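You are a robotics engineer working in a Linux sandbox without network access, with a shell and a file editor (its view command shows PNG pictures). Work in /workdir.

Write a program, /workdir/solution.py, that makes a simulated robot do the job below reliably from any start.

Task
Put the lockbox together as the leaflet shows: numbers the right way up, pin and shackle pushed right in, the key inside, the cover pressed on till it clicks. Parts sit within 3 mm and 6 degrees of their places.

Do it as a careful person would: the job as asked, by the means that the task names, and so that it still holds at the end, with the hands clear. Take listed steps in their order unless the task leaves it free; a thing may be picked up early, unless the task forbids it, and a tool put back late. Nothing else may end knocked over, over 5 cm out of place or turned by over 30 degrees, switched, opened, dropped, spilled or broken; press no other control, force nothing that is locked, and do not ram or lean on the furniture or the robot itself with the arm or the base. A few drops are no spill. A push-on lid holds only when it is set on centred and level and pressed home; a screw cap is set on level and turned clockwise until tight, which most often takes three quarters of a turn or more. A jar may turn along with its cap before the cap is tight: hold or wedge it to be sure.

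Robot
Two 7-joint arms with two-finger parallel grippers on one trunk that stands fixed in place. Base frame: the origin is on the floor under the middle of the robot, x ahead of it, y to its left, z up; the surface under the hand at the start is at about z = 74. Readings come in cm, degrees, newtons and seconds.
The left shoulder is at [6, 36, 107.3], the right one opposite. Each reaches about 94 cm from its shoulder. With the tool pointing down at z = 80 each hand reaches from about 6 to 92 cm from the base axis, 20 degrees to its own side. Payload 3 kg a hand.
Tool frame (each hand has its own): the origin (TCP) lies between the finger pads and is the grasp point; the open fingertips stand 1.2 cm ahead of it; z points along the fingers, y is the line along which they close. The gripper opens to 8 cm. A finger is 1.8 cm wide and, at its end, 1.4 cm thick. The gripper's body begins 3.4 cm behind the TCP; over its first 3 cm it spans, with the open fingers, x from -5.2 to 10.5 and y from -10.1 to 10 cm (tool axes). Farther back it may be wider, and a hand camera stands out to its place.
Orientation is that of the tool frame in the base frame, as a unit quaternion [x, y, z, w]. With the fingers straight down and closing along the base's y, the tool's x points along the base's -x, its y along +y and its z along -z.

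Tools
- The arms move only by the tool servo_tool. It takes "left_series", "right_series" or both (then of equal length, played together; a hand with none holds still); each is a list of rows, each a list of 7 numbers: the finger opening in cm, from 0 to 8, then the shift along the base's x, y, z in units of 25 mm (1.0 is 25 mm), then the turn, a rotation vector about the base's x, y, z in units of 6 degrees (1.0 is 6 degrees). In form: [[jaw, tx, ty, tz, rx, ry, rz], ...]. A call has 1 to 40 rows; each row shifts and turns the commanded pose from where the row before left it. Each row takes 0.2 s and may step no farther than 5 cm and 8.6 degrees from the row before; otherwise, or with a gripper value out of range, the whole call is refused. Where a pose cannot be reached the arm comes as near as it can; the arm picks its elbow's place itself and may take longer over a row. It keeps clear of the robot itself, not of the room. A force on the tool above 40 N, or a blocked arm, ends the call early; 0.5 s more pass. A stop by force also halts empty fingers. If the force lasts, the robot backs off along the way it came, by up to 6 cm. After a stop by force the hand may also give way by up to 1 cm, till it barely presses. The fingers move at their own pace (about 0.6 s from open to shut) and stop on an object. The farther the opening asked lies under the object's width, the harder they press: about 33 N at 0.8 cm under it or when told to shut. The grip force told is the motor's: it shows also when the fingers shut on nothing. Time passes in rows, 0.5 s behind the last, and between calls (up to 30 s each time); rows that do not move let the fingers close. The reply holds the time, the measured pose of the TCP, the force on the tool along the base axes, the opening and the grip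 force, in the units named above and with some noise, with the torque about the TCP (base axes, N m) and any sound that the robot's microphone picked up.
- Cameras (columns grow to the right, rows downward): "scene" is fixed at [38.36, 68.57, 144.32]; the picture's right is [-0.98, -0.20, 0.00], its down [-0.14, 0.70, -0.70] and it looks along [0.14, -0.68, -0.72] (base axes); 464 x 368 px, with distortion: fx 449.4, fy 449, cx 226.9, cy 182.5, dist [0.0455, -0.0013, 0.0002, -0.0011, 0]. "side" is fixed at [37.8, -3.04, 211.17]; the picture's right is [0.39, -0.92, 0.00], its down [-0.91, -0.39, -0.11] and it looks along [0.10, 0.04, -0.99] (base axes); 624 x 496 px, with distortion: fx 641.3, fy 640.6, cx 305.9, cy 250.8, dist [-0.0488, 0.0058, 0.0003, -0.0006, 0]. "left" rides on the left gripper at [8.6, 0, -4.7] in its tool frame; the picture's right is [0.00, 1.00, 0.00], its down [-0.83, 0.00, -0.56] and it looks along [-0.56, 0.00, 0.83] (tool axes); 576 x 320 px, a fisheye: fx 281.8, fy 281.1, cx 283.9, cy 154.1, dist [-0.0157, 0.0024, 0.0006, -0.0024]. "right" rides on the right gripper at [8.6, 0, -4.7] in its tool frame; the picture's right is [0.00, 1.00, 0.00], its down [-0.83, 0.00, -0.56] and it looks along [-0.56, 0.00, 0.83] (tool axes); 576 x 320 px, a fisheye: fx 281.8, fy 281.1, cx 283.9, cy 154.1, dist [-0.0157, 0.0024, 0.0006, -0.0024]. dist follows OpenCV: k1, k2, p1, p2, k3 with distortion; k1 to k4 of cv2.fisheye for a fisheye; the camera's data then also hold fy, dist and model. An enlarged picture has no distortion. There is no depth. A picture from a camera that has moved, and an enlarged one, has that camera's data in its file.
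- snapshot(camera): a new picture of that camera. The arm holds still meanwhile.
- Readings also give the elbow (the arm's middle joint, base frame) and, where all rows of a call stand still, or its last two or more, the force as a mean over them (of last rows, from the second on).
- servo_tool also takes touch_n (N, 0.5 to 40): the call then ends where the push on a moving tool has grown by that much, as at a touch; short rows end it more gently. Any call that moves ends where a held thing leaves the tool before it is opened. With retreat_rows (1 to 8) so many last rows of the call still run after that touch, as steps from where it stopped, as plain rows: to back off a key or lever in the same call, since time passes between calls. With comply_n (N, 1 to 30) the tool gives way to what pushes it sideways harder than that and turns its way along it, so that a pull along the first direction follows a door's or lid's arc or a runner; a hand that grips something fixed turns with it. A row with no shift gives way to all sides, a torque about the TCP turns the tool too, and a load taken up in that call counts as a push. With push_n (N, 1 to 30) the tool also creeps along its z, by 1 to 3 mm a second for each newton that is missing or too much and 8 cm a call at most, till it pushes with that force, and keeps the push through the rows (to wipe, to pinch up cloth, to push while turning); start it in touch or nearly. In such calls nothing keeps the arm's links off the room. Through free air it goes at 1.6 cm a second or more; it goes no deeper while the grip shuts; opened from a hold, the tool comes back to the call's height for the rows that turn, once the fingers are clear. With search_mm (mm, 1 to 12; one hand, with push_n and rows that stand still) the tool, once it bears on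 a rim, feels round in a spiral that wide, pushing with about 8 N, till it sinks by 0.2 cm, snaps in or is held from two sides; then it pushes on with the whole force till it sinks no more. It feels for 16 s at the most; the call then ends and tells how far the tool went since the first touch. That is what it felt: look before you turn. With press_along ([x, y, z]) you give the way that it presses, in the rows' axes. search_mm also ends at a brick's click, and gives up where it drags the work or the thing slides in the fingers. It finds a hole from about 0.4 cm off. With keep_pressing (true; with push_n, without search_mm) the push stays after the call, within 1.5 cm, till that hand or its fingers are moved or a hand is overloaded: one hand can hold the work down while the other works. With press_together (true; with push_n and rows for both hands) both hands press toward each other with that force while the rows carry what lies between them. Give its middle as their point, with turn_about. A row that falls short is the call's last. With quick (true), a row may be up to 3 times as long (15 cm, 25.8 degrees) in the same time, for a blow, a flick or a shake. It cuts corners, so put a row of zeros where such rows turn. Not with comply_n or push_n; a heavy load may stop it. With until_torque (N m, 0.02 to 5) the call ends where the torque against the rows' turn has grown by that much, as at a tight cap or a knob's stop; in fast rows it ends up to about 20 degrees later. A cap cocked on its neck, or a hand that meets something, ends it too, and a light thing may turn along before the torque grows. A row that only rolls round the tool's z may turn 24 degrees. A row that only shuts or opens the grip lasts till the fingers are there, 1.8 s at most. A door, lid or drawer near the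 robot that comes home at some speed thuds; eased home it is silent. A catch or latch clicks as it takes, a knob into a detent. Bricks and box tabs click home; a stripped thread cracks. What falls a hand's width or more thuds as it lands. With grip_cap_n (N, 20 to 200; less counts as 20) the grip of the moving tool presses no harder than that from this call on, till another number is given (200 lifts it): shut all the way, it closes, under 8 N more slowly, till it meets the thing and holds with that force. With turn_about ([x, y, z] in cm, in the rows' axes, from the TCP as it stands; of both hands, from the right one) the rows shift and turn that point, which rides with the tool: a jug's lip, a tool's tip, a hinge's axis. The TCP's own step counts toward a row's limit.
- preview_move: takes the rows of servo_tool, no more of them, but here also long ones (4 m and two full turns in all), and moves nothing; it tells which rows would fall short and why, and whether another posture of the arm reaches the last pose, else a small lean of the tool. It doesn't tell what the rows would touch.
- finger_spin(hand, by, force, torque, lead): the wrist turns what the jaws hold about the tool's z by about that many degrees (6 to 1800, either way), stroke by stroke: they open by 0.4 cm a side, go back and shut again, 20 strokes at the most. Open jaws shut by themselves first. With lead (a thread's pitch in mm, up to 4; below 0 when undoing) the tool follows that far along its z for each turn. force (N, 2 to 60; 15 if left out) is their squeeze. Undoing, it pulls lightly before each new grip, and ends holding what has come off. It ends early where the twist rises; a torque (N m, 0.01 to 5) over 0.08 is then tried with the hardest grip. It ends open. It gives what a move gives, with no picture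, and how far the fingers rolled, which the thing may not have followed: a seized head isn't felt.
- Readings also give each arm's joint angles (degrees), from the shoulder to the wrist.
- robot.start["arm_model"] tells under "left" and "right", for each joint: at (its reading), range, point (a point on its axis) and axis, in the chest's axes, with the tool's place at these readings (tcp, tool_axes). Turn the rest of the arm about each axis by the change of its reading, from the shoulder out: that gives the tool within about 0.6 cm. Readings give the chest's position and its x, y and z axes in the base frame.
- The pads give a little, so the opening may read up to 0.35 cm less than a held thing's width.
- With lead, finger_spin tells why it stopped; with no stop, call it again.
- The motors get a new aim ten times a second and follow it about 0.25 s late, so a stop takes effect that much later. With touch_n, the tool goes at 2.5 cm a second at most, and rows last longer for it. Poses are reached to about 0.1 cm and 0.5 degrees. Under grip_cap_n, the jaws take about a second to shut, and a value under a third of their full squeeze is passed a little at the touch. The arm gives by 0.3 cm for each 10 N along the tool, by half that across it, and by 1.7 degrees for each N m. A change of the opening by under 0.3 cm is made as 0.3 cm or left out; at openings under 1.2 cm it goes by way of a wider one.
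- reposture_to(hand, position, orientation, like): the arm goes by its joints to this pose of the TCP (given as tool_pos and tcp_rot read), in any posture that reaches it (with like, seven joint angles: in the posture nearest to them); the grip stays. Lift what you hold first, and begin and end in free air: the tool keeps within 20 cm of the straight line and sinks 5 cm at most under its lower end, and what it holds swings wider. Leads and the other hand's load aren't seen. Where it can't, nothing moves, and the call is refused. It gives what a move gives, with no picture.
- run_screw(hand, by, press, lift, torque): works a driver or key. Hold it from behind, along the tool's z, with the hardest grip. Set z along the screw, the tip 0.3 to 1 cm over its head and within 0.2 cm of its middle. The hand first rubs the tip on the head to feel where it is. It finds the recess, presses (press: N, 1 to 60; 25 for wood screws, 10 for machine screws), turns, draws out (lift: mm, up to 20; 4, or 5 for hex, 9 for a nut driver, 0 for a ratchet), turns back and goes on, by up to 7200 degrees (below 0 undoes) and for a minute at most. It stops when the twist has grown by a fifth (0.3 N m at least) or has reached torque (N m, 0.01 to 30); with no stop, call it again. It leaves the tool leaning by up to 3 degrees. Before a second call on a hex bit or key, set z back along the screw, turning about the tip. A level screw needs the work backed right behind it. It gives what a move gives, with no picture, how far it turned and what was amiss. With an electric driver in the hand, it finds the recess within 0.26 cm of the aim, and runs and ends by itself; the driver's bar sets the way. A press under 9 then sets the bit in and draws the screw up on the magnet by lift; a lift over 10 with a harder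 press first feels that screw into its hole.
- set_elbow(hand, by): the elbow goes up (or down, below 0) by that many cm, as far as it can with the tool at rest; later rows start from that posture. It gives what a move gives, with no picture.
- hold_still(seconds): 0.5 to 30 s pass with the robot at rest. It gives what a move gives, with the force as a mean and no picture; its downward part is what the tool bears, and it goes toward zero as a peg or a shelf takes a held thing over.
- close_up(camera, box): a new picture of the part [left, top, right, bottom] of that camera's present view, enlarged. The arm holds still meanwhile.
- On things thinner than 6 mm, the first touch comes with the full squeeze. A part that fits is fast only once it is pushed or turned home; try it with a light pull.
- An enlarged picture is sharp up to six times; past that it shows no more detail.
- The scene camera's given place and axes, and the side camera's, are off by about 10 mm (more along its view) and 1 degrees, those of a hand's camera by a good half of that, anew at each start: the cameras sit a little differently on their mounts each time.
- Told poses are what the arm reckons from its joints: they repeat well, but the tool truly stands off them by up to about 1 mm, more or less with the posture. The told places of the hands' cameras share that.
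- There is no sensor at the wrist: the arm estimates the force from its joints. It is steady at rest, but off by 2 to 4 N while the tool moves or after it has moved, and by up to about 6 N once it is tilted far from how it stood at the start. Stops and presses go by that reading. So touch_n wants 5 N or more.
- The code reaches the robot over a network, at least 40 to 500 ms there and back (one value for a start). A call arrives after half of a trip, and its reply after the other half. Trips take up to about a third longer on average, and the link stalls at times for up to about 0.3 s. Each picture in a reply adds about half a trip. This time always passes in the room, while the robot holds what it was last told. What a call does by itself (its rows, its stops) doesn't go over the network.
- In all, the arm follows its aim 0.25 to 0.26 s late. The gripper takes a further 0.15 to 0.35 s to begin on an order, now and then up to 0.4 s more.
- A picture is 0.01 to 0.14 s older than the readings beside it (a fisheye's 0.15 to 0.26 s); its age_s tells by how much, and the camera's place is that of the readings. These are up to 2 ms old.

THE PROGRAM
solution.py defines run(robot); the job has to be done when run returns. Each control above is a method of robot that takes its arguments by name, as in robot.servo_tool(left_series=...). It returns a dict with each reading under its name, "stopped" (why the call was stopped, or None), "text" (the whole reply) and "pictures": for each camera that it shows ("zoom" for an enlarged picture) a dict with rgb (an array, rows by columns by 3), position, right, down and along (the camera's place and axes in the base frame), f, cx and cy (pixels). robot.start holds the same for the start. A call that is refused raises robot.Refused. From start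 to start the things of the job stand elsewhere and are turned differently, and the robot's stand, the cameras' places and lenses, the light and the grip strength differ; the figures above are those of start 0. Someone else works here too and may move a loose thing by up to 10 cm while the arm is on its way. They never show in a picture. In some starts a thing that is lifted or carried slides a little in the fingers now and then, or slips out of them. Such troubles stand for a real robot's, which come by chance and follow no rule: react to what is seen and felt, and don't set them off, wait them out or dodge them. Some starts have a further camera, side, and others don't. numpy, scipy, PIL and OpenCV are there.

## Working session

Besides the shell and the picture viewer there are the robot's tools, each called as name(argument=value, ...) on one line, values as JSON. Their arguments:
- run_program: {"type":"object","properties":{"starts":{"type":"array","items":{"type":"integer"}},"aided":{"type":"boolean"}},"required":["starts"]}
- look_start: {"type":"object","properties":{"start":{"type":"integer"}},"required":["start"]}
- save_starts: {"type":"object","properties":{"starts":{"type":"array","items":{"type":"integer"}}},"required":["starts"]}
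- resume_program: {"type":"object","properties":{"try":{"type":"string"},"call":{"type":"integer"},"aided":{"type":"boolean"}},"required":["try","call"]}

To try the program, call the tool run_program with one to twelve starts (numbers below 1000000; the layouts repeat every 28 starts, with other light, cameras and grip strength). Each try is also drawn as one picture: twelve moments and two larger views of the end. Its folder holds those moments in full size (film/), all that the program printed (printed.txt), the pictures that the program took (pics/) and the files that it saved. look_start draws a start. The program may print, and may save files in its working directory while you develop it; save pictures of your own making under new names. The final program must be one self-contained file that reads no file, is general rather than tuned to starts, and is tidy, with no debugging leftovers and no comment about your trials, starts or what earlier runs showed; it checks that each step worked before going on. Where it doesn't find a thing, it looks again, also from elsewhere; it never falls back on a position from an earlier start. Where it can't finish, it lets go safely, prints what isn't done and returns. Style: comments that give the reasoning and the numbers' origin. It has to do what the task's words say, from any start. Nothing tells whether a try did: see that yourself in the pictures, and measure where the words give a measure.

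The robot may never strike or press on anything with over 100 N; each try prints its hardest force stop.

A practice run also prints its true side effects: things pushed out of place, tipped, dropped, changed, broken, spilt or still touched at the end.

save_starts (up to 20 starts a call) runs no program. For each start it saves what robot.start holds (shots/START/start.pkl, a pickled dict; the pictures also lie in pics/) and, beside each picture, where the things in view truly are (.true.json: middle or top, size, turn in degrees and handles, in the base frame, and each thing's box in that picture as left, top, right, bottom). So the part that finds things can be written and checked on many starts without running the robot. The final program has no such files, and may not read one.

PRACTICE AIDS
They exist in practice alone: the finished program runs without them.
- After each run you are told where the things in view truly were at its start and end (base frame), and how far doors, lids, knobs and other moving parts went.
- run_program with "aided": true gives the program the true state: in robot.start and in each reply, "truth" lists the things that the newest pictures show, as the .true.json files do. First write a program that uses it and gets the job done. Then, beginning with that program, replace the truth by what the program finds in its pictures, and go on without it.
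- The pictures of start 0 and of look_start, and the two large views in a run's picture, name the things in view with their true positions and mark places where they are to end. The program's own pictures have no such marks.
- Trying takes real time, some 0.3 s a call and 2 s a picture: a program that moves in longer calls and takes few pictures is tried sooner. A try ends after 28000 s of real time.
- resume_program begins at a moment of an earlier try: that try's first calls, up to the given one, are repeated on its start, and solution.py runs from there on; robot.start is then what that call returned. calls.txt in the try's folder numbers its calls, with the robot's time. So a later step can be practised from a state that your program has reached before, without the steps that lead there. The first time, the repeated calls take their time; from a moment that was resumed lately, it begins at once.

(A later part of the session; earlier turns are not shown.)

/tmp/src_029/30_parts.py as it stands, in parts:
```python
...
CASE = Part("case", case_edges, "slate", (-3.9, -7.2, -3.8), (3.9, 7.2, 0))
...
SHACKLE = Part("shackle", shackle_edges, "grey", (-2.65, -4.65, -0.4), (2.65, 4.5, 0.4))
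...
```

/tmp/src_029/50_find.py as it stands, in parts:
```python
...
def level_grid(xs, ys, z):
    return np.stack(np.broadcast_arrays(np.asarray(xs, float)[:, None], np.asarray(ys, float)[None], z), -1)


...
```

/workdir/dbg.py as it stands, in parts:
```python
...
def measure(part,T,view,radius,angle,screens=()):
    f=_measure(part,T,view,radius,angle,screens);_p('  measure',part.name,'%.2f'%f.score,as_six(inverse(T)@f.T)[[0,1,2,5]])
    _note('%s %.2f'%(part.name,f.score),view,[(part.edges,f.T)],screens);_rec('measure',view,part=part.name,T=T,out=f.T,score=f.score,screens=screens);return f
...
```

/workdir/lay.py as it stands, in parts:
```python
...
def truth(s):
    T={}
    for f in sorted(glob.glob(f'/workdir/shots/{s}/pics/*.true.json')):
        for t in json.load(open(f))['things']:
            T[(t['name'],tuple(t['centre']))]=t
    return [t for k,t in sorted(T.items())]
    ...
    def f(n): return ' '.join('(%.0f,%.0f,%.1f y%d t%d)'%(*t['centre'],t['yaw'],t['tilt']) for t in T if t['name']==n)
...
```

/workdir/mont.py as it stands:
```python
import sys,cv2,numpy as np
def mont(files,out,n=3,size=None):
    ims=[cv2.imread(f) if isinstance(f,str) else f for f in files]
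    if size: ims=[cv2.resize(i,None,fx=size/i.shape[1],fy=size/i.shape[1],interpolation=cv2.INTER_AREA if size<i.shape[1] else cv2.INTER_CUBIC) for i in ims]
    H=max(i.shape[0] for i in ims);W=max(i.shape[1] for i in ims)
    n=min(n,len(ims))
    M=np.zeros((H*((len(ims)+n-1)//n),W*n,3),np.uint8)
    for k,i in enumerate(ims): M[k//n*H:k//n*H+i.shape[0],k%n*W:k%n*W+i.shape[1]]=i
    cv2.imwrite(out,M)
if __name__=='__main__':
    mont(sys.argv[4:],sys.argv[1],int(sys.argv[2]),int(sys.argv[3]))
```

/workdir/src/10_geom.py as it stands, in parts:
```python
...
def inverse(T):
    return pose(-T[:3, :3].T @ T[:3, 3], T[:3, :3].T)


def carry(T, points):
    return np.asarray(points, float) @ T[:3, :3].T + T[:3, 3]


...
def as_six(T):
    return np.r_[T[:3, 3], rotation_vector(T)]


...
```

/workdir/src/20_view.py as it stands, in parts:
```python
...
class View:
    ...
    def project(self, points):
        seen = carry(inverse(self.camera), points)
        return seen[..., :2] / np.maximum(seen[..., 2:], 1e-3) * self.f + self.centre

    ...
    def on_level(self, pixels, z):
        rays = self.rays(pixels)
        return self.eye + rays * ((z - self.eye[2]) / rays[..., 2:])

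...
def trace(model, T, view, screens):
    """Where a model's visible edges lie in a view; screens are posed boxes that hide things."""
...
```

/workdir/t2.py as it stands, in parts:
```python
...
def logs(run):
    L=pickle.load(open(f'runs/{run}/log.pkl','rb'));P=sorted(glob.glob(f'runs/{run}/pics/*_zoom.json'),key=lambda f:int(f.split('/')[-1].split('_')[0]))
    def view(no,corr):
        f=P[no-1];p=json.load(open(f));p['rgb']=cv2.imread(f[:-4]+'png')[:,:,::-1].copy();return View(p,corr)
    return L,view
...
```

run_program(starts=[2,13])

```text
start 2: the program ran to its end; ended at 1283 s after 923 calls; force stops 0; side effects: none; picture: runs/030_start2/film.png
truly, at the start (base frame, cm): lockbox case middle [64.4, 7.2, 75.9], turned -59.0 degrees; number wheel middle [37.1, 3.4, 75.5], turned -150.0 degrees; number wheel middle [50.9, 9.8, 75.5], turned -157.0 degrees; number wheel middle [41.7, -15.0, 75.5], turned 178.0 degrees; axle pin middle [54.8, -28.9, 74.5], turned 93.0 degrees; steel shackle middle [70.5, -12.2, 76.2], turned -99.0 degrees; door key middle [50.3, 16.5, 74.5], turned 67.0 degrees; lockbox cover middle [63.4, 20.9, 75.2], turned 79.0 degrees; cover rest block middle [62.0, 34.0, 75.2], turned -90.0 degrees; wheel holder middle [56.0, -10.0, 74.8], turned -90.0 degrees; shackle block middle [69.2, -12.0, 74.9], turned -99.0 degrees; leaflet middle [88.7, 14.2, 87.3], turned -93.0 degrees
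truly, at the end (base frame, cm): lockbox case middle [38.1, 8.0, 76.0], turned -105.0 degrees; number wheel middle [38.8, 9.6, 76.9], turned -105.0 degrees; number wheel middle [37.8, 6.2, 76.9], turned -105.0 degrees; number wheel middle [38.3, 7.9, 76.9], turned -105.0 degrees; axle pin middle [38.1, 7.0, 77.0], turned -105.0 degrees; steel shackle middle [46.4, 5.8, 76.4], turned -105.0 degrees; door key middle [33.3, 9.5, 76.6], turned -106.0 degrees; lockbox cover middle [56.1, 7.7, 75.2], turned 77.0 degrees; cover rest block middle [62.0, 34.0, 75.2], turned -90.0 degrees
nd 2.0 degrees; another posture of the arm reaches the last pose)
[582]    preview left hand would fall short: row 16, 17 (row 16: joint 1, 7 at its end (1 is at the shoulder); short by 0.1 cm and 4.0 degrees; another posture of the arm reaches the last pose)
[583]    preview left hand would fall short: row 21, 22 (row 21: joint 1, 7 at its end (1 is at the shoulder); short by 2.1 cm and 0.0 degrees; another posture of the arm reaches the last pose)
[584]    preview left hand would fall short: row 14, 15 (row 14: joint 1, 7 at its end (1 is at the shoulder); short by 0.1 cm and 5.0 degrees; another posture of the arm reaches the last pose)
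[585]    preview left hand would fall short: row 22, 23, 24 (row 22: joint 1, 7 at its end (1 is at the shoulder); short by 1.1 cm and 0.0 degrees; another posture of the arm reaches the last pose)
the left hand finds no way; looking again
[598]    preview left hand would fall short: row 9 (row 9: joint 1 at its end (1 is at the shoulder); short by 2.6 cm and 0.0 degrees; another posture of the arm reaches the last pose)
[626] SURVEY case(38.3 8.0 -104) cover(56.3 7.7 76)
[626] PLAN cover : none
there is no way to get at the cover; looking again
[664] SURVEY case(38.3 8.0 -104) cover(56.3 7.7 76)
[664] PLAN cover : none
there is no way to get at the cover; looking again
[706] SURVEY case(38.3 8.0 -104) cover(56.3 7.7 77)
[706] PLAN cover : none
there is no way to get at the cover; looking again
[719]    preview left hand would fall short: row 8 (row 8: joint 1 at its end (1 is at the shoulder); short by 2.5 cm and 0.0 degrees; another posture of the arm reaches the last pose)
[746] SURVEY case(38.3 8.0 -104) cover(56.3 7.7 76)
[746] PLAN cover : none
there is no way to get at the cover; looking again
[787] SURVEY case(38.3 8.0 -104) cover(56.3 7.7 76)
[787] PLAN cover : none
there is no way to get at the cover; looking again
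[832] SURVEY case(38.3 8.0 -104) cover(56.3 7.7 77)
[832] PLAN cover : none
there is no way to get at the cover; looking again
[848]    preview left hand would fall short: row 9 (row 9: joint 1 at its end (1 is at the shoulder); short by 2.6 cm and 0.0 degrees; another posture of the arm reaches the last pose)
[875] SURVEY case(38.3 8.0 -104) cover(56.3 7.7 76)
[875] PLAN cover : none
there is no way to get at the cover; looking again
[915] SURVEY case(38.3 8.0 -104) cover(56.3 7.7 76)
[915] PLAN cover : none
there is no way to get at the cover; looking again
not done: cover
[923] real 521s pics 148

start 13: the program ran to its end; ended at 2895 s after 1902 calls; force stops 0; side effects: none; picture: runs/030_start13/film.png
truly, at the start (base frame, cm): lockbox case middle [68.3, -3.0, 75.9], turned -90.0 degrees; number wheel middle [58.7, -12.7, 75.5], turned 133.0 degrees; number wheel middle [57.0, -2.3, 75.5], turned 152.0 degrees; number wheel middle [56.2, -7.4, 75.5], turned 60.0 degrees; axle pin middle [53.6, -36.8, 74.5], turned -8.0 degrees; steel shackle middle [77.2, -21.5, 76.2], turned -75.0 degrees; door key middle [49.9, 0.3, 74.5], turned -60.0 degrees; lockbox cover middle [53.0, 20.0, 76.5], turned -108.0 degrees; cover rest block middle [53.0, 20.0, 75.2], turned -108.0 degrees; wheel holder middle [56.0, -25.0, 74.8], turned -90.0 degrees; shackle block middle [76.0, -21.8, 74.9], turned -75.0 degrees; leaflet middle [94.2, 0.5, 87.3], turned -92.0 degrees
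truly, at the end (base frame, cm): lockbox case middle [41.7, -6.7, 75.9], turned 77.0 degrees; number wheel middle [41.1, -8.4, 76.8], turned 77.0 degrees; number wheel middle [41.5, -6.7, 76.8], turned 77.0 degrees; number wheel middle [41.9, -5.0, 76.8], turned 77.0 degrees; axle pin middle [41.7, -5.9, 76.9], turned 77.0 degrees; steel shackle middle [32.4, -3.1, 76.3], turned 83.0 degrees; door key middle [53.1, 5.0, 74.5], turned -59.0 degrees; lockbox cover middle [38.2, 33.8, 75.2], turned 29.0 degrees; wheel holder middle [56.0, -25.0, 74.8], turned -90.0 degrees; cover rest block middle [53.0, 20.0, 75.2], turned -108.0 degrees
cm and 0.0 degrees; another posture of the arm reaches the last pose)
[1572]    preview left hand would fall short: row 12 (row 12: joint 1 at its end (1 is at the shoulder); short by 3.9 cm and 0.0 degrees; another posture of the arm reaches the last pose)
[1599] SURVEY case(41.6 -6.7 77) cover(55.6 36.3 20) key(52.9 5.0 -59)
[1640] SURVEY case(41.6 -6.7 77) cover(55.6 36.2 20) key(53.0 5.0 -59)
[1648]   measure cover 0.95 [ 0.08  0.02  0.03  0.2  -1.13 -0.05]
[1651]   measure cover 0.94 [-0.   -0.01  0.05 -0.11  0.56  0.09]
[1655]   lowered [-0.01  0.06  0.  ] [0.9 0.6 0.9]
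[1657]   taken, width 1.26
[1659]    stop stopped in row 7 (left hand): the held thing left the tool; the commanded pose is now the  []
the left hand didn't get where it was sent (stopped in row 7 (left hand): the held thing left the tool; the commanded pose is now the measured one); looking again
[1699] SURVEY case(41.6 -6.7 77) cover(49.0 36.5 29) key(53.0 5.0 -59)
[1714]    preview left hand would fall short: row 8 (row 8: joint 1 at its end (1 is at the shoulder); short by 2.5 cm and 0.0 degrees; another posture of the arm reaches the last pose)
[1740] SURVEY case(41.6 -6.7 77) cover(49.0 36.5 29) key(52.9 5.0 -60)
[1748]   measure cover 0.99 [ 0.14 -0.05  0.16 -0.53  0.04 -0.15]
[1752]   measure cover 0.97 [ 0.01  0.01  0.03  0.17 -0.31  0.07]
[1756]   lowered [-0.03  0.01  0.01] [ 1.1 -0.6  0.7]
[1758]    stop stopped in row 5 (left hand): the held thing left the tool; the commanded pose is now the  []
the left hand didn't get where it was sent (stopped in row 5 (left hand): the held thing left the tool; the commanded pose is now the measured one); looking again
[1795] SURVEY case(41.6 -6.7 77) cover(49.1 36.8 28) key(53.0 5.0 -59)
[1837] SURVEY case(41.6 -6.8 77) cover(49.2 36.8 28) key(52.9 5.0 -58)
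[1845]   measure cover 0.97 [ 0.04 -0.    0.03 -0.07 -1.62 -0.13]
[1847]   measure cover 0.94 [ 0.01  0.01  0.03 -0.18  0.58  0.15]
[1850]   lowered [-0.05 -0.01 -0.04] [ 0.3 -2.3  0.3]
[1852]   taken, width 1.26
[1856]    stop stopped in row 19 (left hand): the force on the tool changed by as much as was asked; the  []
[1856]   lowered [ 0.09 -0.08  0.38] [ 2.6 -0.5 -1.5]
[1868]    preview left hand would fall short: row 8 (row 8: joint 1 at its end (1 is at the shoulder); short by 2.5 cm and 0.0 degrees; another posture of the arm reaches the last pose)
[1894] SURVEY case(41.6 -6.7 77) cover(38.0 33.8 29) key(52.9 5.0 -60)
not done: shackle, key, cover
[1902] real 1229s pics 289
```

```bash
cd /workdir; grep -v "preview\|measure \|lowered\|digits" runs/030_start2/printed.txt | cut -c1-170 | head -90
```

```text
[10] cal left 1.00 [-0.21  0.24 -0.53 -0.03  0.07 -0.45]
[19] cal right 1.00 [ 0.05 -0.18 -0.42  0.19 -0.44 -0.25]
[57]    stop stopped in row 27 (right hand): the force on the tool changed by as much as was asked; the []
[60] table 73.939 [ 0.1  0.2 -0.2]
[60] SURVEY case(64.7 7.0 -59) cover(63.6 20.9 78) key(50.5 16.5 66) pin(54.8 -28.9 93) shackle(71.0 -12.3 -99) wheel(41.7 -14.9 -2) wheel(51.1 9.8 22) wheel(37.3 3.4 30)
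[60] PLAN wheel 1 : case at [64.7  7. ] -59, left arm, cost 1.6 (grip 0 lean 0) -> [40. -6.] 90
[79]   taken, width 7.8
[84]    stop stopped in row 18 (left hand): the force on the tool changed by as much as was asked; the  []
[86] PLAN wheel 1 : wheel at [37.3  3.4] 30, left arm, cost 0.2 (grip 0 lean 0) 
[91] PLAN wheel 1 : wheel at [37.1  3.3] -150, left arm, cost 0.2 (grip 0 lean 0) 
[104]   taken, width 2.97
[109]   held wheel 0.78 [ 0.03  0.    0.1  -0.   -0.1   0.01]
[123] REVIEW done: 1
[123] PLAN wheel 2 : wheel at [ 41.7 -14.9] -2, right arm, cost 1.6 (grip 1 lean 11) -> [ 46. -14.] 87
[132] PLAN wheel 2 : wheel at [ 41.7 -14.9] 178, right arm, cost 1.8 (grip 1 lean 0) -> [ 46. -16.] 13
[147]   taken, width 1.2
[152]    stop stopped in row 18 (right hand): the force on the tool changed by as much as was asked; the []
[154] PLAN wheel 2 : wheel at [ 46. -16.] 13, left arm, cost 0.3 (grip 0 lean 0) 
[173]   taken, width 2.94
[178]   held wheel 0.79 [ 0.07 -0.   -0.02  0.   -0.04 -0.04]
[190] REVIEW done: 2
[190] PLAN wheel 3 : wheel at [51.1  9.8] 22, left arm, cost 1.1 (grip 1 lean 0) -> [48.  4.] 22
[195] PLAN wheel 3 : wheel at [51.   9.7] -156, left arm, cost 1.1 (grip 1 lean 0) -> [48.  4.] -156
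[207]   taken, width 1.2
[214] PLAN wheel 3 : wheel at [48.  4.] -156, left arm, cost 0.0 (grip 0 lean 0) 
[230]   taken, width 2.94
[235]   held wheel 0.78 [ 0.03 -0.   -0.    0.   -0.17 -0.03]
[249] REVIEW done: 3
[249] PLAN pin : pin at [ 54.8 -28.9] 93, right arm, cost 0.1 (grip 0 lean 0) 
[268]   taken, width 1.2
[273]   held pin 0.94 [-0.01 -0.01 -0.05  0.   -0.6  -0.01]
[281]   slide 0.96 0.05
[283]   slide 1.00 0.00
[285]   slide 0.99 0.00
[287]   slide 0.94 0.15
[287]   slide_home True [-0.07  0.04  0.05  0.03  0.06  0.09] [-0.4  3.6 -2.1]
[296] REVIEW done: 4
[296] PLAN shackle : shackle at [ 71.  -12.3] -99, right arm, cost 0.6 (grip 0 lean 0) 
[312]   taken, width 5.08
[316]   held shackle 0.48 [-0.08 -0.01 -0.06  0.   -0.29  0.58]
[324]   slide 1.00 -0.05
[326]   slide 0.95 0.00
[328]   slide 0.92 0.60
[328]   slide_home True [-0.12  0.23 -0.03  0.05 -0.01  0.06] [-5.5 -0.4 -1. ]
[336] REVIEW done: 5
[336] PLAN key : key at [50.5 16.5] 66, left arm, cost 0.2 (grip 0 lean 0) 
[352]   taken, width 2.51
[357]   held key 0.89 [ 0.21 -0.01  0.13 -0.02 -1.37 -0.28]
[370] REVIEW done: 6
[370] PLAN cover : cover at [63.6 20.9] 78, left arm, cost 0.3 (grip 0 lean 4) 
[385]   taken, width 1.27
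[387]    stop stopped in row 12 (left hand): the held thing left the tool; the commanded pose is now the []
the left hand didn't get where it was sent (stopped in row 12 (left hand): the held thing left the tool; the commanded pose is now the measured one); looking again
[426] SURVEY case(40.3 -6.2 -90) cover(56.2 7.7 76)
[426] PLAN cover : none
there is no way to get at the cover; looking again
[469] SURVEY case(40.8 -6.3 90) cover(56.2 7.7 76)
[469] PLAN cover : none
there is no way to get at the cover; looking again
[510] SURVEY case(40.9 -6.3 89) cover(56.3 7.7 76)
[510] PLAN cover : none
there is no way to get at the cover; looking again
[554] SURVEY case(40.7 -6.2 89) cover(56.3 7.7 76)
[554] PLAN cover : case at [40.7 -6.2] 89, left arm, cost 3.2 (grip 2 lean 0) -> [38.  8.] -105
[572]   taken, width 7.8
[577]    stop stopped in row 18 (left hand): the force on the tool changed by as much as was asked; the  []
[580] PLAN cover : cover at [56.3  7.7] 76, left arm, cost 0.4 (grip 0 lean 5) 
the left hand finds no way; looking again
[626] SURVEY case(38.3 8.0 -104) cover(56.3 7.7 76)
[626] PLAN cover : none
there is no way to get at the cover; looking again
[664] SURVEY case(38.3 8.0 -104) cover(56.3 7.7 76)
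[664] PLAN cover : none
there is no way to get at the cover; looking again
[706] SURVEY case(38.3 8.0 -104) cover(56.3 7.7 77)
[706] PLAN cover : none
there is no way to get at the cover; looking again
[746] SURVEY case(38.3 8.0 -104) cover(56.3 7.7 76)
[746] PLAN cover : none
there is no way to get at the cover; looking again
[787] SURVEY case(38.3 8.0 -104) cover(56.3 7.7 76)
[787] PLAN cover : none
there is no way to get at the cover; looking again
[832] SURVEY case(38.3 8.0 -104) cover(56.3 7.7 77)
[832] PLAN cover : none
there is no way to get at the cover; looking again
[875] SURVEY case(38.3 8.0 -104) cover(56.3 7.7 76)
[875] PLAN cover : none
there is no way to get at the cover; looking again
[915] SURVEY case(38.3 8.0 -104) cover(56.3 7.7 76)
```

View /workdir/runs/030_start2/film.png

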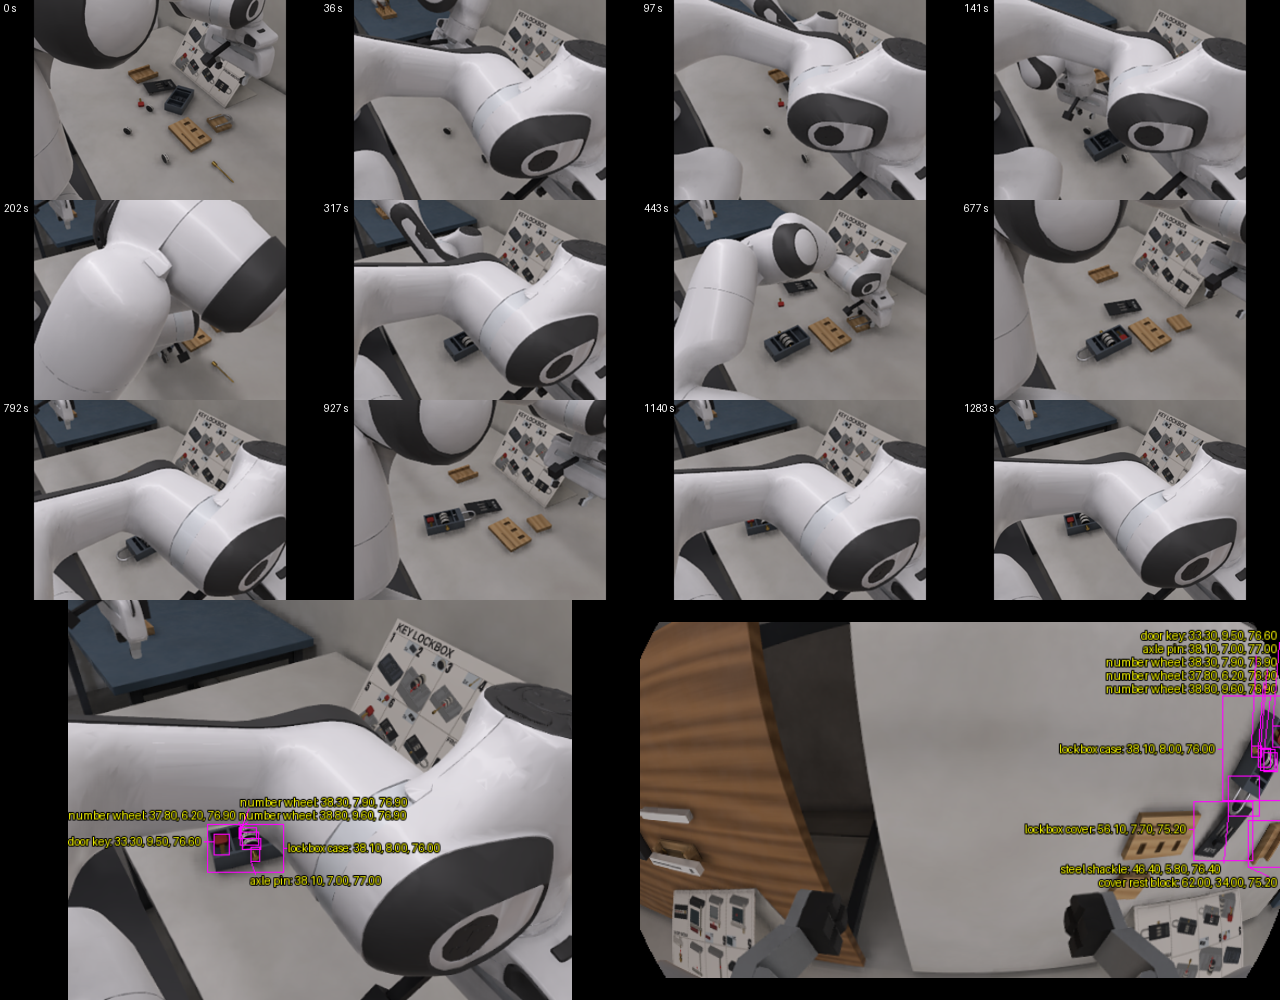

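```bash
cd /workdir; grep -v "preview\|measure \|lowered\|digits\|taken\|force on the tool" runs/030_start13/printed.txt | cut -c1-150 | sed 's/the commanded pose.*//' | head -90; grep -h preview runs/030_start*/printed.txt | sed 's/^[^(]*(row [0-9]*: //; s/(1 is.*//; s/;.*//' | sort | uniq -c
```

```text
[14] cal left 1.00 [-0.45 -0.52 -0.39  0.11  0.39 -0.15]
[22] cal right 1.00 [ 0.28  0.61  0.53 -0.24 -0.38 -0.1 ]
[65] table 73.853 [ 1.1 -0.9 -0.2]
[65] SURVEY case(68.2 -3.0 -89) cover(52.8 20.0 -107) key(49.8 0.3 -60) pin(53.4 -37.0 -7) shackle(77.3 -21.5 -75) wheel(58.6 -12.7 132) wheel(56.8 -2
[65] PLAN wheel 1 : case at [68.2 -3. ] -89, right arm, cost 0.6 (grip 0 lean 0) -> [40.  2.] 0
[91] PLAN wheel 1 : wheel at [ 58.6 -12.7] 132, right arm, cost 0.2 (grip 0 lean 0) 
[96] PLAN wheel 1 : wheel at [ 58.7 -12.9] 132, right arm, cost 0.2 (grip 0 lean 0) 
[112]   held wheel 0.79 [-0.27 -0.   -0.01  0.   -0.3   0.25]
[124] REVIEW done: 1
[124] PLAN wheel 2 : wheel at [56.2 -7.4] 60, right arm, cost 0.1 (grip 0 lean 0) 
[129] PLAN wheel 2 : wheel at [56.1 -7.6] 60, right arm, cost 0.1 (grip 0 lean 0) 
[141]    stop stopped in row 5 (right hand): the held thing left the tool; 
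the right hand didn't get where it was sent (stopped in row 5 (right hand): the held thing left the tool; 
[187] SURVEY case(40.1 2.1 0) cover(52.8 20.0 -107) key(53.0 5.0 -59) pin(53.7 -37.0 -7) shackle(77.3 -21.6 -75) wheel(56.8 -2.3 152) wheel(45.6 1.2 4
[187] PLAN wheel 2 : wheel at [56.8 -2.3] 152, right arm, cost 0.2 (grip 0 lean 0) 
[192] PLAN wheel 2 : wheel at [56.8 -2.4] 151, right arm, cost 0.2 (grip 0 lean 0) 
[207]   held wheel 0.77 [ 0.09 -0.   -0.05  0.   -0.44 -0.06]
[220]   held wheel 0.81 [ 0.01  0.   -0.01 -0.   -0.1  -0.03]
[233]   held wheel 0.81 [ 0.   -0.   -0.    0.   -0.01 -0.  ]
[246] REVIEW done: 2
[246] PLAN wheel 3 : case at [40.4  2. ] 0, right arm, cost 2.9 (grip 2 lean 0) -> [38. -2.] 30
the fingers were stopped on their way to the case; looking again
[302] SURVEY case(40.1 2.1 0) cover(52.8 20.0 -107) key(52.9 5.1 -60) pin(53.4 -36.9 -7) shackle(77.3 -21.5 -75) wheel(45.3 1.4 43)
[302] PLAN wheel 3 : case at [40.1  2.1] 0, left arm, cost 3.0 (grip 2 lean 0) -> [40. -6.] 75
[330] PLAN wheel 3 : wheel at [45.3  1.4] 43, left arm, cost 0.0 (grip 0 lean 0) 
[335] PLAN wheel 3 : wheel at [45.7  1.1] 43, left arm, cost 0.0 (grip 0 lean 0) 
[351]   held wheel 0.80 [ 0.27 -0.   -0.12  0.   -0.32 -0.59]
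[364] REVIEW done: 3
[364] PLAN pin : pin at [ 53.4 -36.9] -7, right arm, cost 0.1 (grip 0 lean 0) 
[388]   held pin 0.93 [ 0.03 -0.01 -0.02 -0.    0.51  0.5 ]
[398]   slide 0.93 0.05
[400]   slide 1.00 -0.05
[402]   slide 1.00 -0.05
[404]   slide 0.96 0.30
[404]   slide_home True [-0.02 -0.06  0.02  0.26 -0.44  0.27] [ 2.2  4.3 -0.6]
[412] REVIEW done: 4
[412] PLAN shackle : shackle at [ 77.3 -21.5] -75, right arm, cost 0.7 (grip 0 lean 0) 
[434]   held shackle 0.58 [-0.01 -0.01 -0.07 -0.03 -1.02  0.48]
[444]   slide 1.00 0.10
[446]   slide 0.98 0.60
[446]   slide_home False [0.01 0.31 0.   0.1  0.19 0.15] [-3.2  1.   0. ]
[453]   held shackle 0.62 [-0.02 -0.01 -0.07 -0.04 -1.06  0.44]
[463]   slide 0.98 1.25
[463]   slide_home False [-0.05  3.47  0.23  0.24  0.16  0.12] [-4.6  2.1 -0.3]
[468]    stop stopped in row 6 (right hand): the held thing left the tool; 
the right hand didn't get where it was sent (stopped in row 6 (right hand): the held thing left the tool; 
[518] SURVEY case(41.6 -6.7 77) cover(52.8 20.0 -107) key(53.0 5.0 -60)
[558] SURVEY case(41.6 -6.8 77) cover(52.8 20.0 -107) key(53.0 5.0 -59)
something is in the way of the cover; looking again
[626] SURVEY case(41.5 -6.7 77) cover(52.9 20.0 -107) key(52.9 5.0 -60)
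[666] SURVEY case(41.6 -6.7 77) cover(52.9 20.1 -107) key(52.9 5.0 -59)
something is in the way of the cover; looking again
[741] SURVEY case(41.6 -6.8 77) cover(53.0 20.1 -107) key(52.9 5.0 -60)
[781] SURVEY case(41.6 -6.7 77) cover(53.0 20.1 -107) key(52.9 5.1 -60)
something is in the way of the cover; looking again
[854] SURVEY case(41.6 -6.7 77) cover(52.9 20.1 -107) key(53.0 5.0 -60)
[895] SURVEY case(41.6 -6.8 77) cover(52.9 20.1 -107) key(52.9 5.0 -59)
something is in the way of the cover; looking again
[966] SURVEY case(41.6 -6.7 77) cover(53.0 20.2 -107) key(52.9 5.0 -60)
[1007] SURVEY case(41.6 -6.7 77) cover(52.9 20.1 -107) key(53.0 5.0 -59)
something is in the way of the cover; looking again
[1078] SURVEY case(41.6 -6.8 77) cover(52.9 20.1 -108) key(53.0 5.0 -60)
[1119] SURVEY case(41.6 -6.7 77) cover(52.9 20.2 -108) key(52.9 5.0 -60)
something is in the way of the cover; looking again
[1193] SURVEY case(41.6 -6.7 77) cover(53.1 20.2 -108) key(52.9 5.0 -59)
[1232] SURVEY case(41.6 -6.8 77) cover(53.1 20.2 -108) key(53.0 5.0 -59)
[1255]    stop stopped in row 19 (left hand): the held thing left the tool; 
the left hand didn't get where it was sent (stopped in row 19 (left hand): the held thing left the tool; 
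[1291] SURVEY case(41.6 -6.7 77) cover(44.1 15.0 26) key(52.9 5.0 -60)
[1334] SURVEY case(41.6 -6.7 77) cover(44.1 15.0 26) key(52.9 5.0 -59)
[1396] SURVEY case(41.6 -6.7 77) cover(31.7 11.8 26) key(52.9 5.0 -59)
[1437] SURVEY case(41.6 -6.7 77) cover(31.7 11.8 26) key(52.9 5.0 -60)
[1496] SURVEY case(41.6 -6.7 77) cover(39.8 28.3 -48) key(53.0 5.0 -59)
[1535] SURVEY case(41.6 -6.8 77) cover(39.8 28.3 -48) key(52.9 5.0 -58)
[1558]    stop stopped in row 19 (left hand): the held thing left the tool; 
the left hand didn't get where it was sent (stopped in row 19 (left hand): the held thing left the tool; 
[1599] SURVEY case(41.6 -6.7 77) cover(55.6 36.3 20) key(52.9 5.0 -59)
[1640] SURVEY case(41.6 -6.7 77) cover(55.6 36.2 20) key(53.0 5.0 -59)
[1659]    stop stopped in row 7 (left hand): the held thing left the tool; 
the left hand didn't get where it was sent (stopped in row 7 (left hand): the held thing left the tool; 
[1699] SURVEY case(41.6 -6.7 77) cover(49.0 36.5 29) key(53.0 5.0 -59)
[1740] SURVEY case(41.6 -6.7 77) cover(49.0 36.5 29) key(52.9 5.0 -60)
[1758]    stop stopped in row 5 (left hand): the held thing left the tool; 
the left hand didn't get where it was sent (stopped in row 5 (left hand): the held thing left the tool; 
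[1795] SURVEY case(41.6 -6.7 77) cover(49.1 36.8 28) key(53.0 5.0 -59)
[1837] SURVEY case(41.6 -6.8 77) cover(49.2 36.8 28) key(52.9 5.0 -58)
[1894] SURVEY case(41.6 -6.7 77) cover(38.0 33.8 29) key(52.9 5.0 -60)
not done: shackle, key, cover
[1902] real 1229s pics 289
     14 joint 1 at its end 
      5 joint 1, 7 at its end 
```

```bash
cd /workdir; ls runs; ls runs/030_start2 | head -30; ls runs/030_start2 | wc -l; grep -n "8\.3\|8\.4\|8\.6" exp*.py xlib.py | cut -c1-200 | head -20
```

```text
003_start0
004_start0
005_start13
006_start9
008_start1
009_start0
009_start1
010_start10
010_start11
010_start12
010_start13
010_start2
010_start3
010_start4
010_start5
010_start6
010_start7
010_start8
010_start9
011_start13
012_start13
013_start13
014_start13
015_start13
016_start13
017_start13
018_start13
019_start13
020_start13
021_start13
022_start13
023_start13
024_start13
025_start13
026_start13
027_start13
028_start13
029_start13
030_start13
030_start2
calls.txt
film
film.png
log.pkl
map060.png
map426.png
map469.png
map510.png
map554.png
map626.png
map664.png
map706.png
map746.png
map787.png
map832.png
map875.png
map915.png
n069_case.jpg
n071_case.jpg
n091_wheel.jpg
n095_wheel.jpg
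n097_wheel.jpg
n109_held.jpg
n110_case.jpg
n123_review.jpg
n132_wheel.jpg
n137_wheel.jpg
n139_wheel.jpg
n162_wheel.jpg
n165_wheel.jpg
69
```

```bash
cd /workdir; grep -il shackle runs/0[12]*/printed.txt | tr '\n' ' '; for r in 019 020 021 022 023 024; do echo "== $r"; cut -c1-220 runs/${r}_start13/printed.txt | tail -12; done | head -80
```

```text
runs/015_start13/printed.txt runs/023_start13/printed.txt runs/024_start13/printed.txt runs/025_start13/printed.txt runs/026_start13/printed.txt runs/029_start13/printed.txt == 019
0.3 [ 4.33  0.25 -0.59] [ 3.28  0.15 -0.6 ] [-0.14 -0.14 -2.2 ] None
0.2 [ 4.33  0.25 -0.64] [ 3.26  0.16 -0.71] [-0.14 -0.57 -1.  ] None
0.1 [ 4.35  0.21 -0.77] [ 3.18  0.17 -0.76] [-0.71 -1.13 -1.  ] None
0 [ 4.35  0.13 -0.88] [ 3.84  0.14 -0.95] [-0.56  0.71 -1.7 ] stopped in row 6 (
-0.1 [ 4.35  0.2  -1.01] [ 3.78  0.19 -0.99] [-0.42  0.57 -1.3 ] stopped in row 7 (
-0.2 [ 4.36  0.18 -1.08] [ 3.63  0.18 -1.15] [-0.28  0.   -1.9 ] stopped in row 8 (
-0.3 [ 4.32  0.26 -1.23] [ 3.58  0.1  -1.18] [-1.06  1.2  -0.1 ] stopped in row 8 (
-0.4 [ 4.35  0.22 -1.38] [ 3.55  0.26 -1.24] [-0.7   1.13  0.4 ] stopped in row 8 (
-0.5 [ 4.33  0.25 -1.48] [ 3.52  0.13 -1.36] [ 5.38  1.4  -0.2 ] None
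in hand 0.94 [ 0.05 -0.02 -0.02 -0.    1.58  0.18]
lockbox case [-0.45 -0.05 -1.79] -0.11869800940738173 0
axle pin [ 8.67  0.29 -1.29] -0.11869800940738173 29
== 020
case 0.9731800766283525 [-0.06 -0.04 -0.04  0.01 -0.01  0.02]
Traceback (most recent call last):
  File "solution.py", line 645, in run
    L.set_jaw(8);tgt=carry(C,(4.5,0,-1));L.go(L.aimed(tgt,33,yaw_of(C)+90,11));print(L.T[:3,3],L.reply['left_elbow'])
                                         ~~~~^^^^^^^^^^^^^^^^^^^^^^^^^^^^^^^^^
  File "solution.py", line 544, in go
    raise Trouble(f"the {self.name} hand didn't get where it was sent ({stopped or 'out of reach'})")
<run_path>.Trouble: the left hand didn't get where it was sent (out of reach)
== 021
case 0.9770114942528736 [-0.06 -0.03 -0.04  0.   -0.01  0.01]
Traceback (most recent call last):
  File "solution.py", line 645, in run
    L.set_jaw(8);tgt=carry(C,(4.5,0,-1));L.go(L.aimed(tgt,30,yaw_of(C)+80,-18));print(L.T[:3,3],L.reply['left_elbow'])
                                         ~~~~^^^^^^^^^^^^^^^^^^^^^^^^^^^^^^^^^^
  File "solution.py", line 544, in go
    raise Trouble(f"the {self.name} hand didn't get where it was sent ({stopped or 'out of reach'})")
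<run_path>.Trouble: the left hand didn't get where it was sent (out of reach)
== 022
[ 6.74  0.17 -0.61] [-0.99  0.28 -0.9 ] []
[ 6.58  0.25 -0.59] [ 0.71 -0.14 -1.  ] []
[ 6.58  0.24 -0.6 ] [3.61 1.2  0.  ] []
[ 6.37  0.24 -0.6 ] [ 4.38  0.13 -0.  ] []
[ 6.24  0.24 -0.61] [ 4.17 -0.08 -0.1 ] []
[ 6.06  0.21 -0.61] [ 4.38 -0.15  0.2 ] []
[ 5.9   0.23 -0.62] [ 4.67 -0.01 -0.  ] []
[ 5.82  0.22 -0.62] [4.81 0.27 0.4 ] []
lockbox case [-0.65 -0.   -1.8 ] -0.09291541305157125 0
axle pin [ 0.2   0.28 -0.8 ] -0.09291541305157125 30
case 1.0 [-0.77  0.04 -0.04  0.   -0.02  0.08]
pin 0.5147058823529411 [ 1.31  0.26 -0.9   0.    0.   -0.27]
== 023
[ 0.   10.77 -0.97] [ 1.28  1.83 -0.5 ] []
[ 0.   10.58 -0.96] [ 0.07  0.92 -0.8 ] []
[ 0.01 10.37 -0.97] [-0.21  1.06 -0.6 ] []
[-0.01 10.17 -0.96] [ 0.92  0.77 -0.6 ] []
[ 0.01 10.   -0.98] [ 1.56  1.83 -0.1 ] []
[ 0.01  9.78 -0.96] [-0.7   2.55 -0.5 ] []
[-0.01  9.78 -0.96] [0.73 5.94 0.1 ] []
[ 0.01  9.57 -0.98] [ 0.02  5.8  -0.4 ] []
[-0.02  9.36 -0.93] [ 0.52  6.29 -0.3 ] []
[ 0.01  9.13 -0.96] [-0.48  5.73 -0.7 ] []
lockbox case [-0.15 -0.53 -1.8 ] -0.18879520264883354 0
steel shackle [-0.19  7.89 -1.7 ] -0.18879520264883354 1
== 024
-0.9198119761638281 25.86753693088115 True
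Traceback (most recent call last):
  File "solution.py", line 638, in run
    L.go(raised(B,8));L.go(B,step=1.5);truths(a,C,('case','shackle'))
                      ~~~~^^^^^^^^^^^^
  File "solution.py", line 544, in go
    raise Trouble(f"the {self.name} hand didn't get where it was sent ({stopped or 'out of reach'})")
<run_path>.Trouble: the left hand didn't get where it was sent (stopped in row 6 (left hand): the force on the tool passed its limit at 40 N (the readings are from after the stop); the commanded pose is now the measured 
```

```bash
cd /workdir; ls runs/030_start13/n3[89]*.jpg runs/030_start13/n4*.jpg runs/030_start2/n3[0-4]*; python3 mont.py v/m.png 3 520 runs/030_start2/n316_held.jpg runs/030_start2/n328_slide.jpg runs/030_start2/n336_review.jpg runs/030_start13/n434_held.jpg runs/030_start13/n446_slide.jpg runs/030_start13/n412_review.jpg
```

```text
runs/030_start13/n388_held.jpg
runs/030_start13/n389_case.jpg
runs/030_start13/n398_slide.jpg
runs/030_start13/n400_slide.jpg
runs/030_start13/n402_slide.jpg
runs/030_start13/n404_slide.jpg
runs/030_start13/n412_review.jpg
runs/030_start13/n417_shackle.jpg
runs/030_start13/n421_shackle.jpg
runs/030_start13/n434_held.jpg
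runs/030_start13/n435_case.jpg
runs/030_start13/n444_slide.jpg
runs/030_start13/n446_slide.jpg
runs/030_start13/n453_held.jpg
runs/030_start13/n454_case.jpg
runs/030_start13/n463_slide.jpg
runs/030_start2/n301_shackle.jpg
runs/030_start2/n305_shackle.jpg
runs/030_start2/n316_held.jpg
runs/030_start2/n317_case.jpg
runs/030_start2/n324_slide.jpg
runs/030_start2/n326_slide.jpg
runs/030_start2/n328_slide.jpg
runs/030_start2/n336_review.jpg
runs/030_start2/n344_key.jpg
runs/030_start2/n346_key.jpg
```

View /workdir/v/m.png

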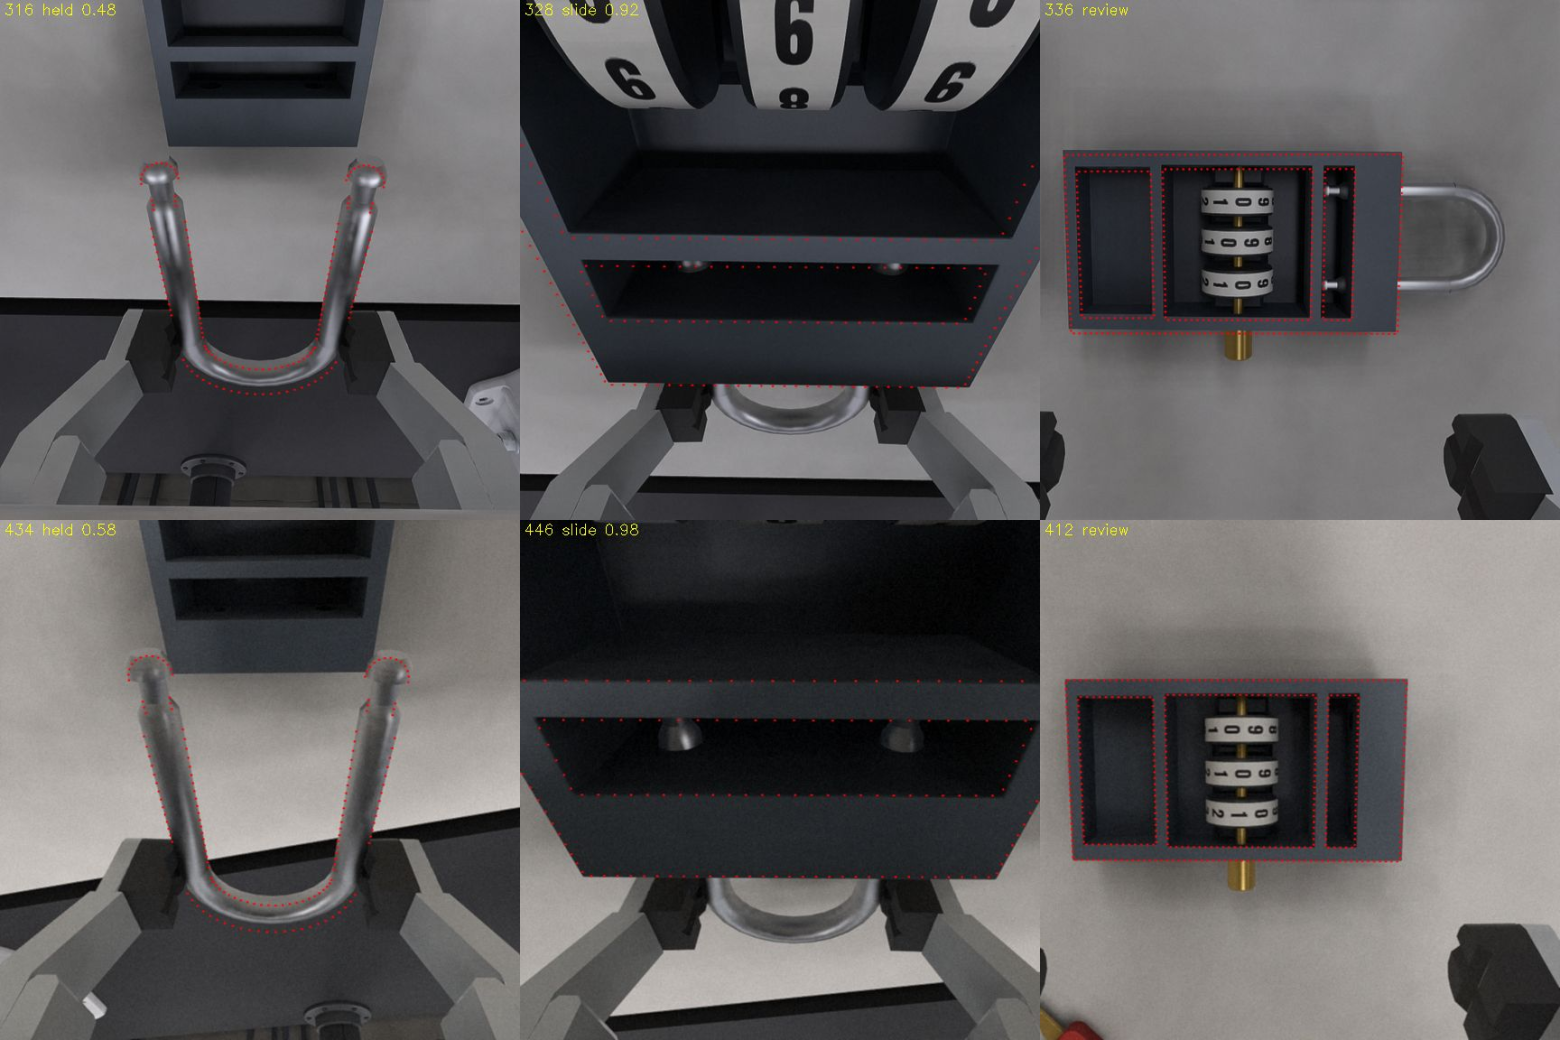

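```bash
cd /workdir; cat lay.py | head -20; cat > t3.py <<'E'
from t2 import *
for t in truth(2):
    if 'shackle' in t['name'] or 'pin' in t['name']: print(t)
L,view=logs('030_start2')
ims=[]
for e in [e for e in L if e['kind']=='review' and e['step']==e['done'][-1] and e['step']>=4]:
    v=view(e['no'],e['corr']);f=measure(CASE,e['C'],v,.75,5,e['screens']);C=f.T;print(f.score,as_six(inverse(e['C'])@C))
    xs=np.arange(-4.5,6,.015);ys=np.arange(3,14,.015)
    for z in(-1.82,):
        P=carry(C,level_grid(xs,ys,z));px=v.project(P).astype(np.float32);im=np.clip(cv2.remap(v.rgb,px[...,0],px[...,1],cv2.INTER_CUBIC)*1.6,0,255).astype(np.uint8)[:,:,::-1].copy()
        for k in range(3,14): im[::6,int((k-3)/.015)]=(0,255,255)
        for k in range(-4,6): im[int((k+4.5)/.015),::6]=(0,255,255)
        ims.append(im)
mont(ims,'v/m.png',2,730)
E
OMP_NUM_THREADS=1 python3 t3.py
```

```text
import json,glob,pickle
def truth(s):
    T={}
    for f in sorted(glob.glob(f'/workdir/shots/{s}/pics/*.true.json')):
        for t in json.load(open(f))['things']:
            T[(t['name'],tuple(t['centre']))]=t
    return [t for k,t in sorted(T.items())]
if __name__=='__main__':
  for s in range(28):
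    T=truth(s)
    def f(n): return ' '.join('(%.0f,%.0f,%.1f y%d t%d)'%(*t['centre'],t['yaw'],t['tilt']) for t in T if t['name']==n)
    print(s,'case',f('lockbox case'),'cover',f('lockbox cover'),'pin',f('axle pin'),'shk',f('steel shackle'),'leaf',f('leaflet'))
  print(set((t['name'],tuple(t['size'])) for s in range(28) for t in truth(s)))
{'name': 'axle pin', 'centre': [54.8, -28.9, 74.5], 'size': [9.1, 1.3, 1.3], 'yaw': 93.0, 'tilt': 26, 'foot_top_z': [73.4, 75.6], 'box': [418, 162, 459, 184]}
{'name': 'shackle block', 'centre': [69.2, -12.0, 74.9], 'size': [7.2, 6.8, 1.8], 'yaw': -99.0, 'tilt': 0, 'foot_top_z': [74.0, 75.8], 'box': [309, 118, 354, 161]}
{'name': 'steel shackle', 'centre': [70.5, -12.2, 76.2], 'size': [5.7, 9.0, 1.0], 'yaw': -99.0, 'tilt': 0, 'foot_top_z': [75.7, 76.8], 'box': [314, 111, 349, 155]}
0.9951690821256038 [-0.153 -0.054  0.023  0.    -0.002 -0.398]
0.9927536231884058 [-0.069 -0.057  0.035 -0.004  0.004  0.03 ]
```

View /workdir/v/m.png

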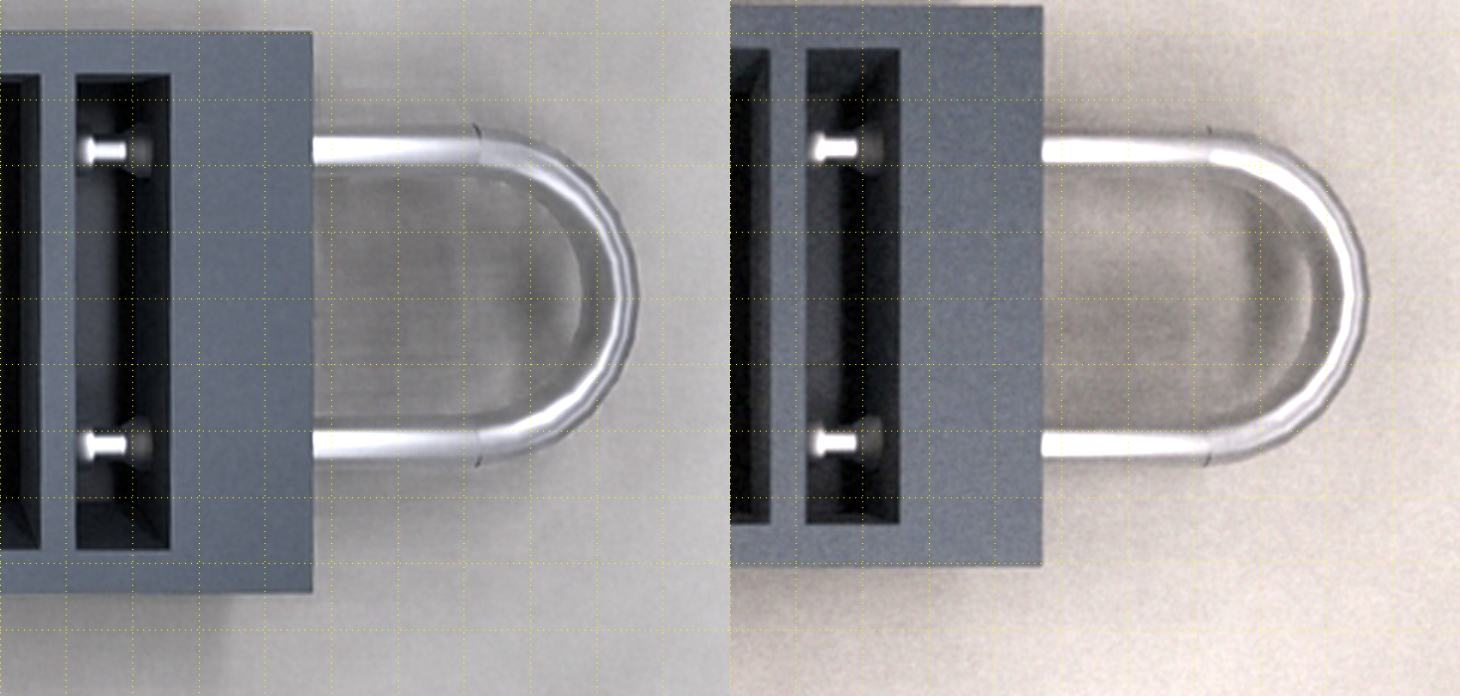

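```bash
cd /workdir; cat > t3.py <<'E'
from t2 import *
ims=[]
for r in('030_start2','030_start13'):
  L,view=logs(r)
  es=[e for e in L if e['kind']=='held' and e['part']=='shackle'][:1]+[e for e in L if e['kind']=='measure' and e['part']=='shackle'][1:2]
  for e in es:
    v=view(e['no'],e['corr']);T=e['T'] if e['kind']=='held' else e['out']
    xs=np.arange(-3.2,3.2,.0125);ys=np.arange(-5.2,5.2,.0125)
    P=carry(T,level_grid(xs,ys,0.));px=v.project(P).astype(np.float32);im=np.clip(cv2.remap(v.rgb,px[...,0],px[...,1],cv2.INTER_CUBIC)*1.3,0,255).astype(np.uint8)[:,:,::-1].copy()
    for k in range(-5,6): im[::6,int((k+5.2)/.0125)]=(0,255,255)
    for k in range(-3,4): im[int((k+3.2)/.0125),::6]=(0,255,255)
    t=trace(SHACKLE.edges,T,v,());q=carry(inverse(T),v.on_level(t.pixels,T[2,3]))
    for p in q: cv2.circle(im,(int((p[1]+5.2)/.0125),int((p[0]+3.2)/.0125)),1,(0,0,255),-1)
    ims.append(im)
cv2.imwrite('v/m.png',np.vstack([np.hstack(ims[:2]),np.hstack(ims[2:])]))
E
OMP_NUM_THREADS=1 python3 t3.py
```

```text
(no output)
```

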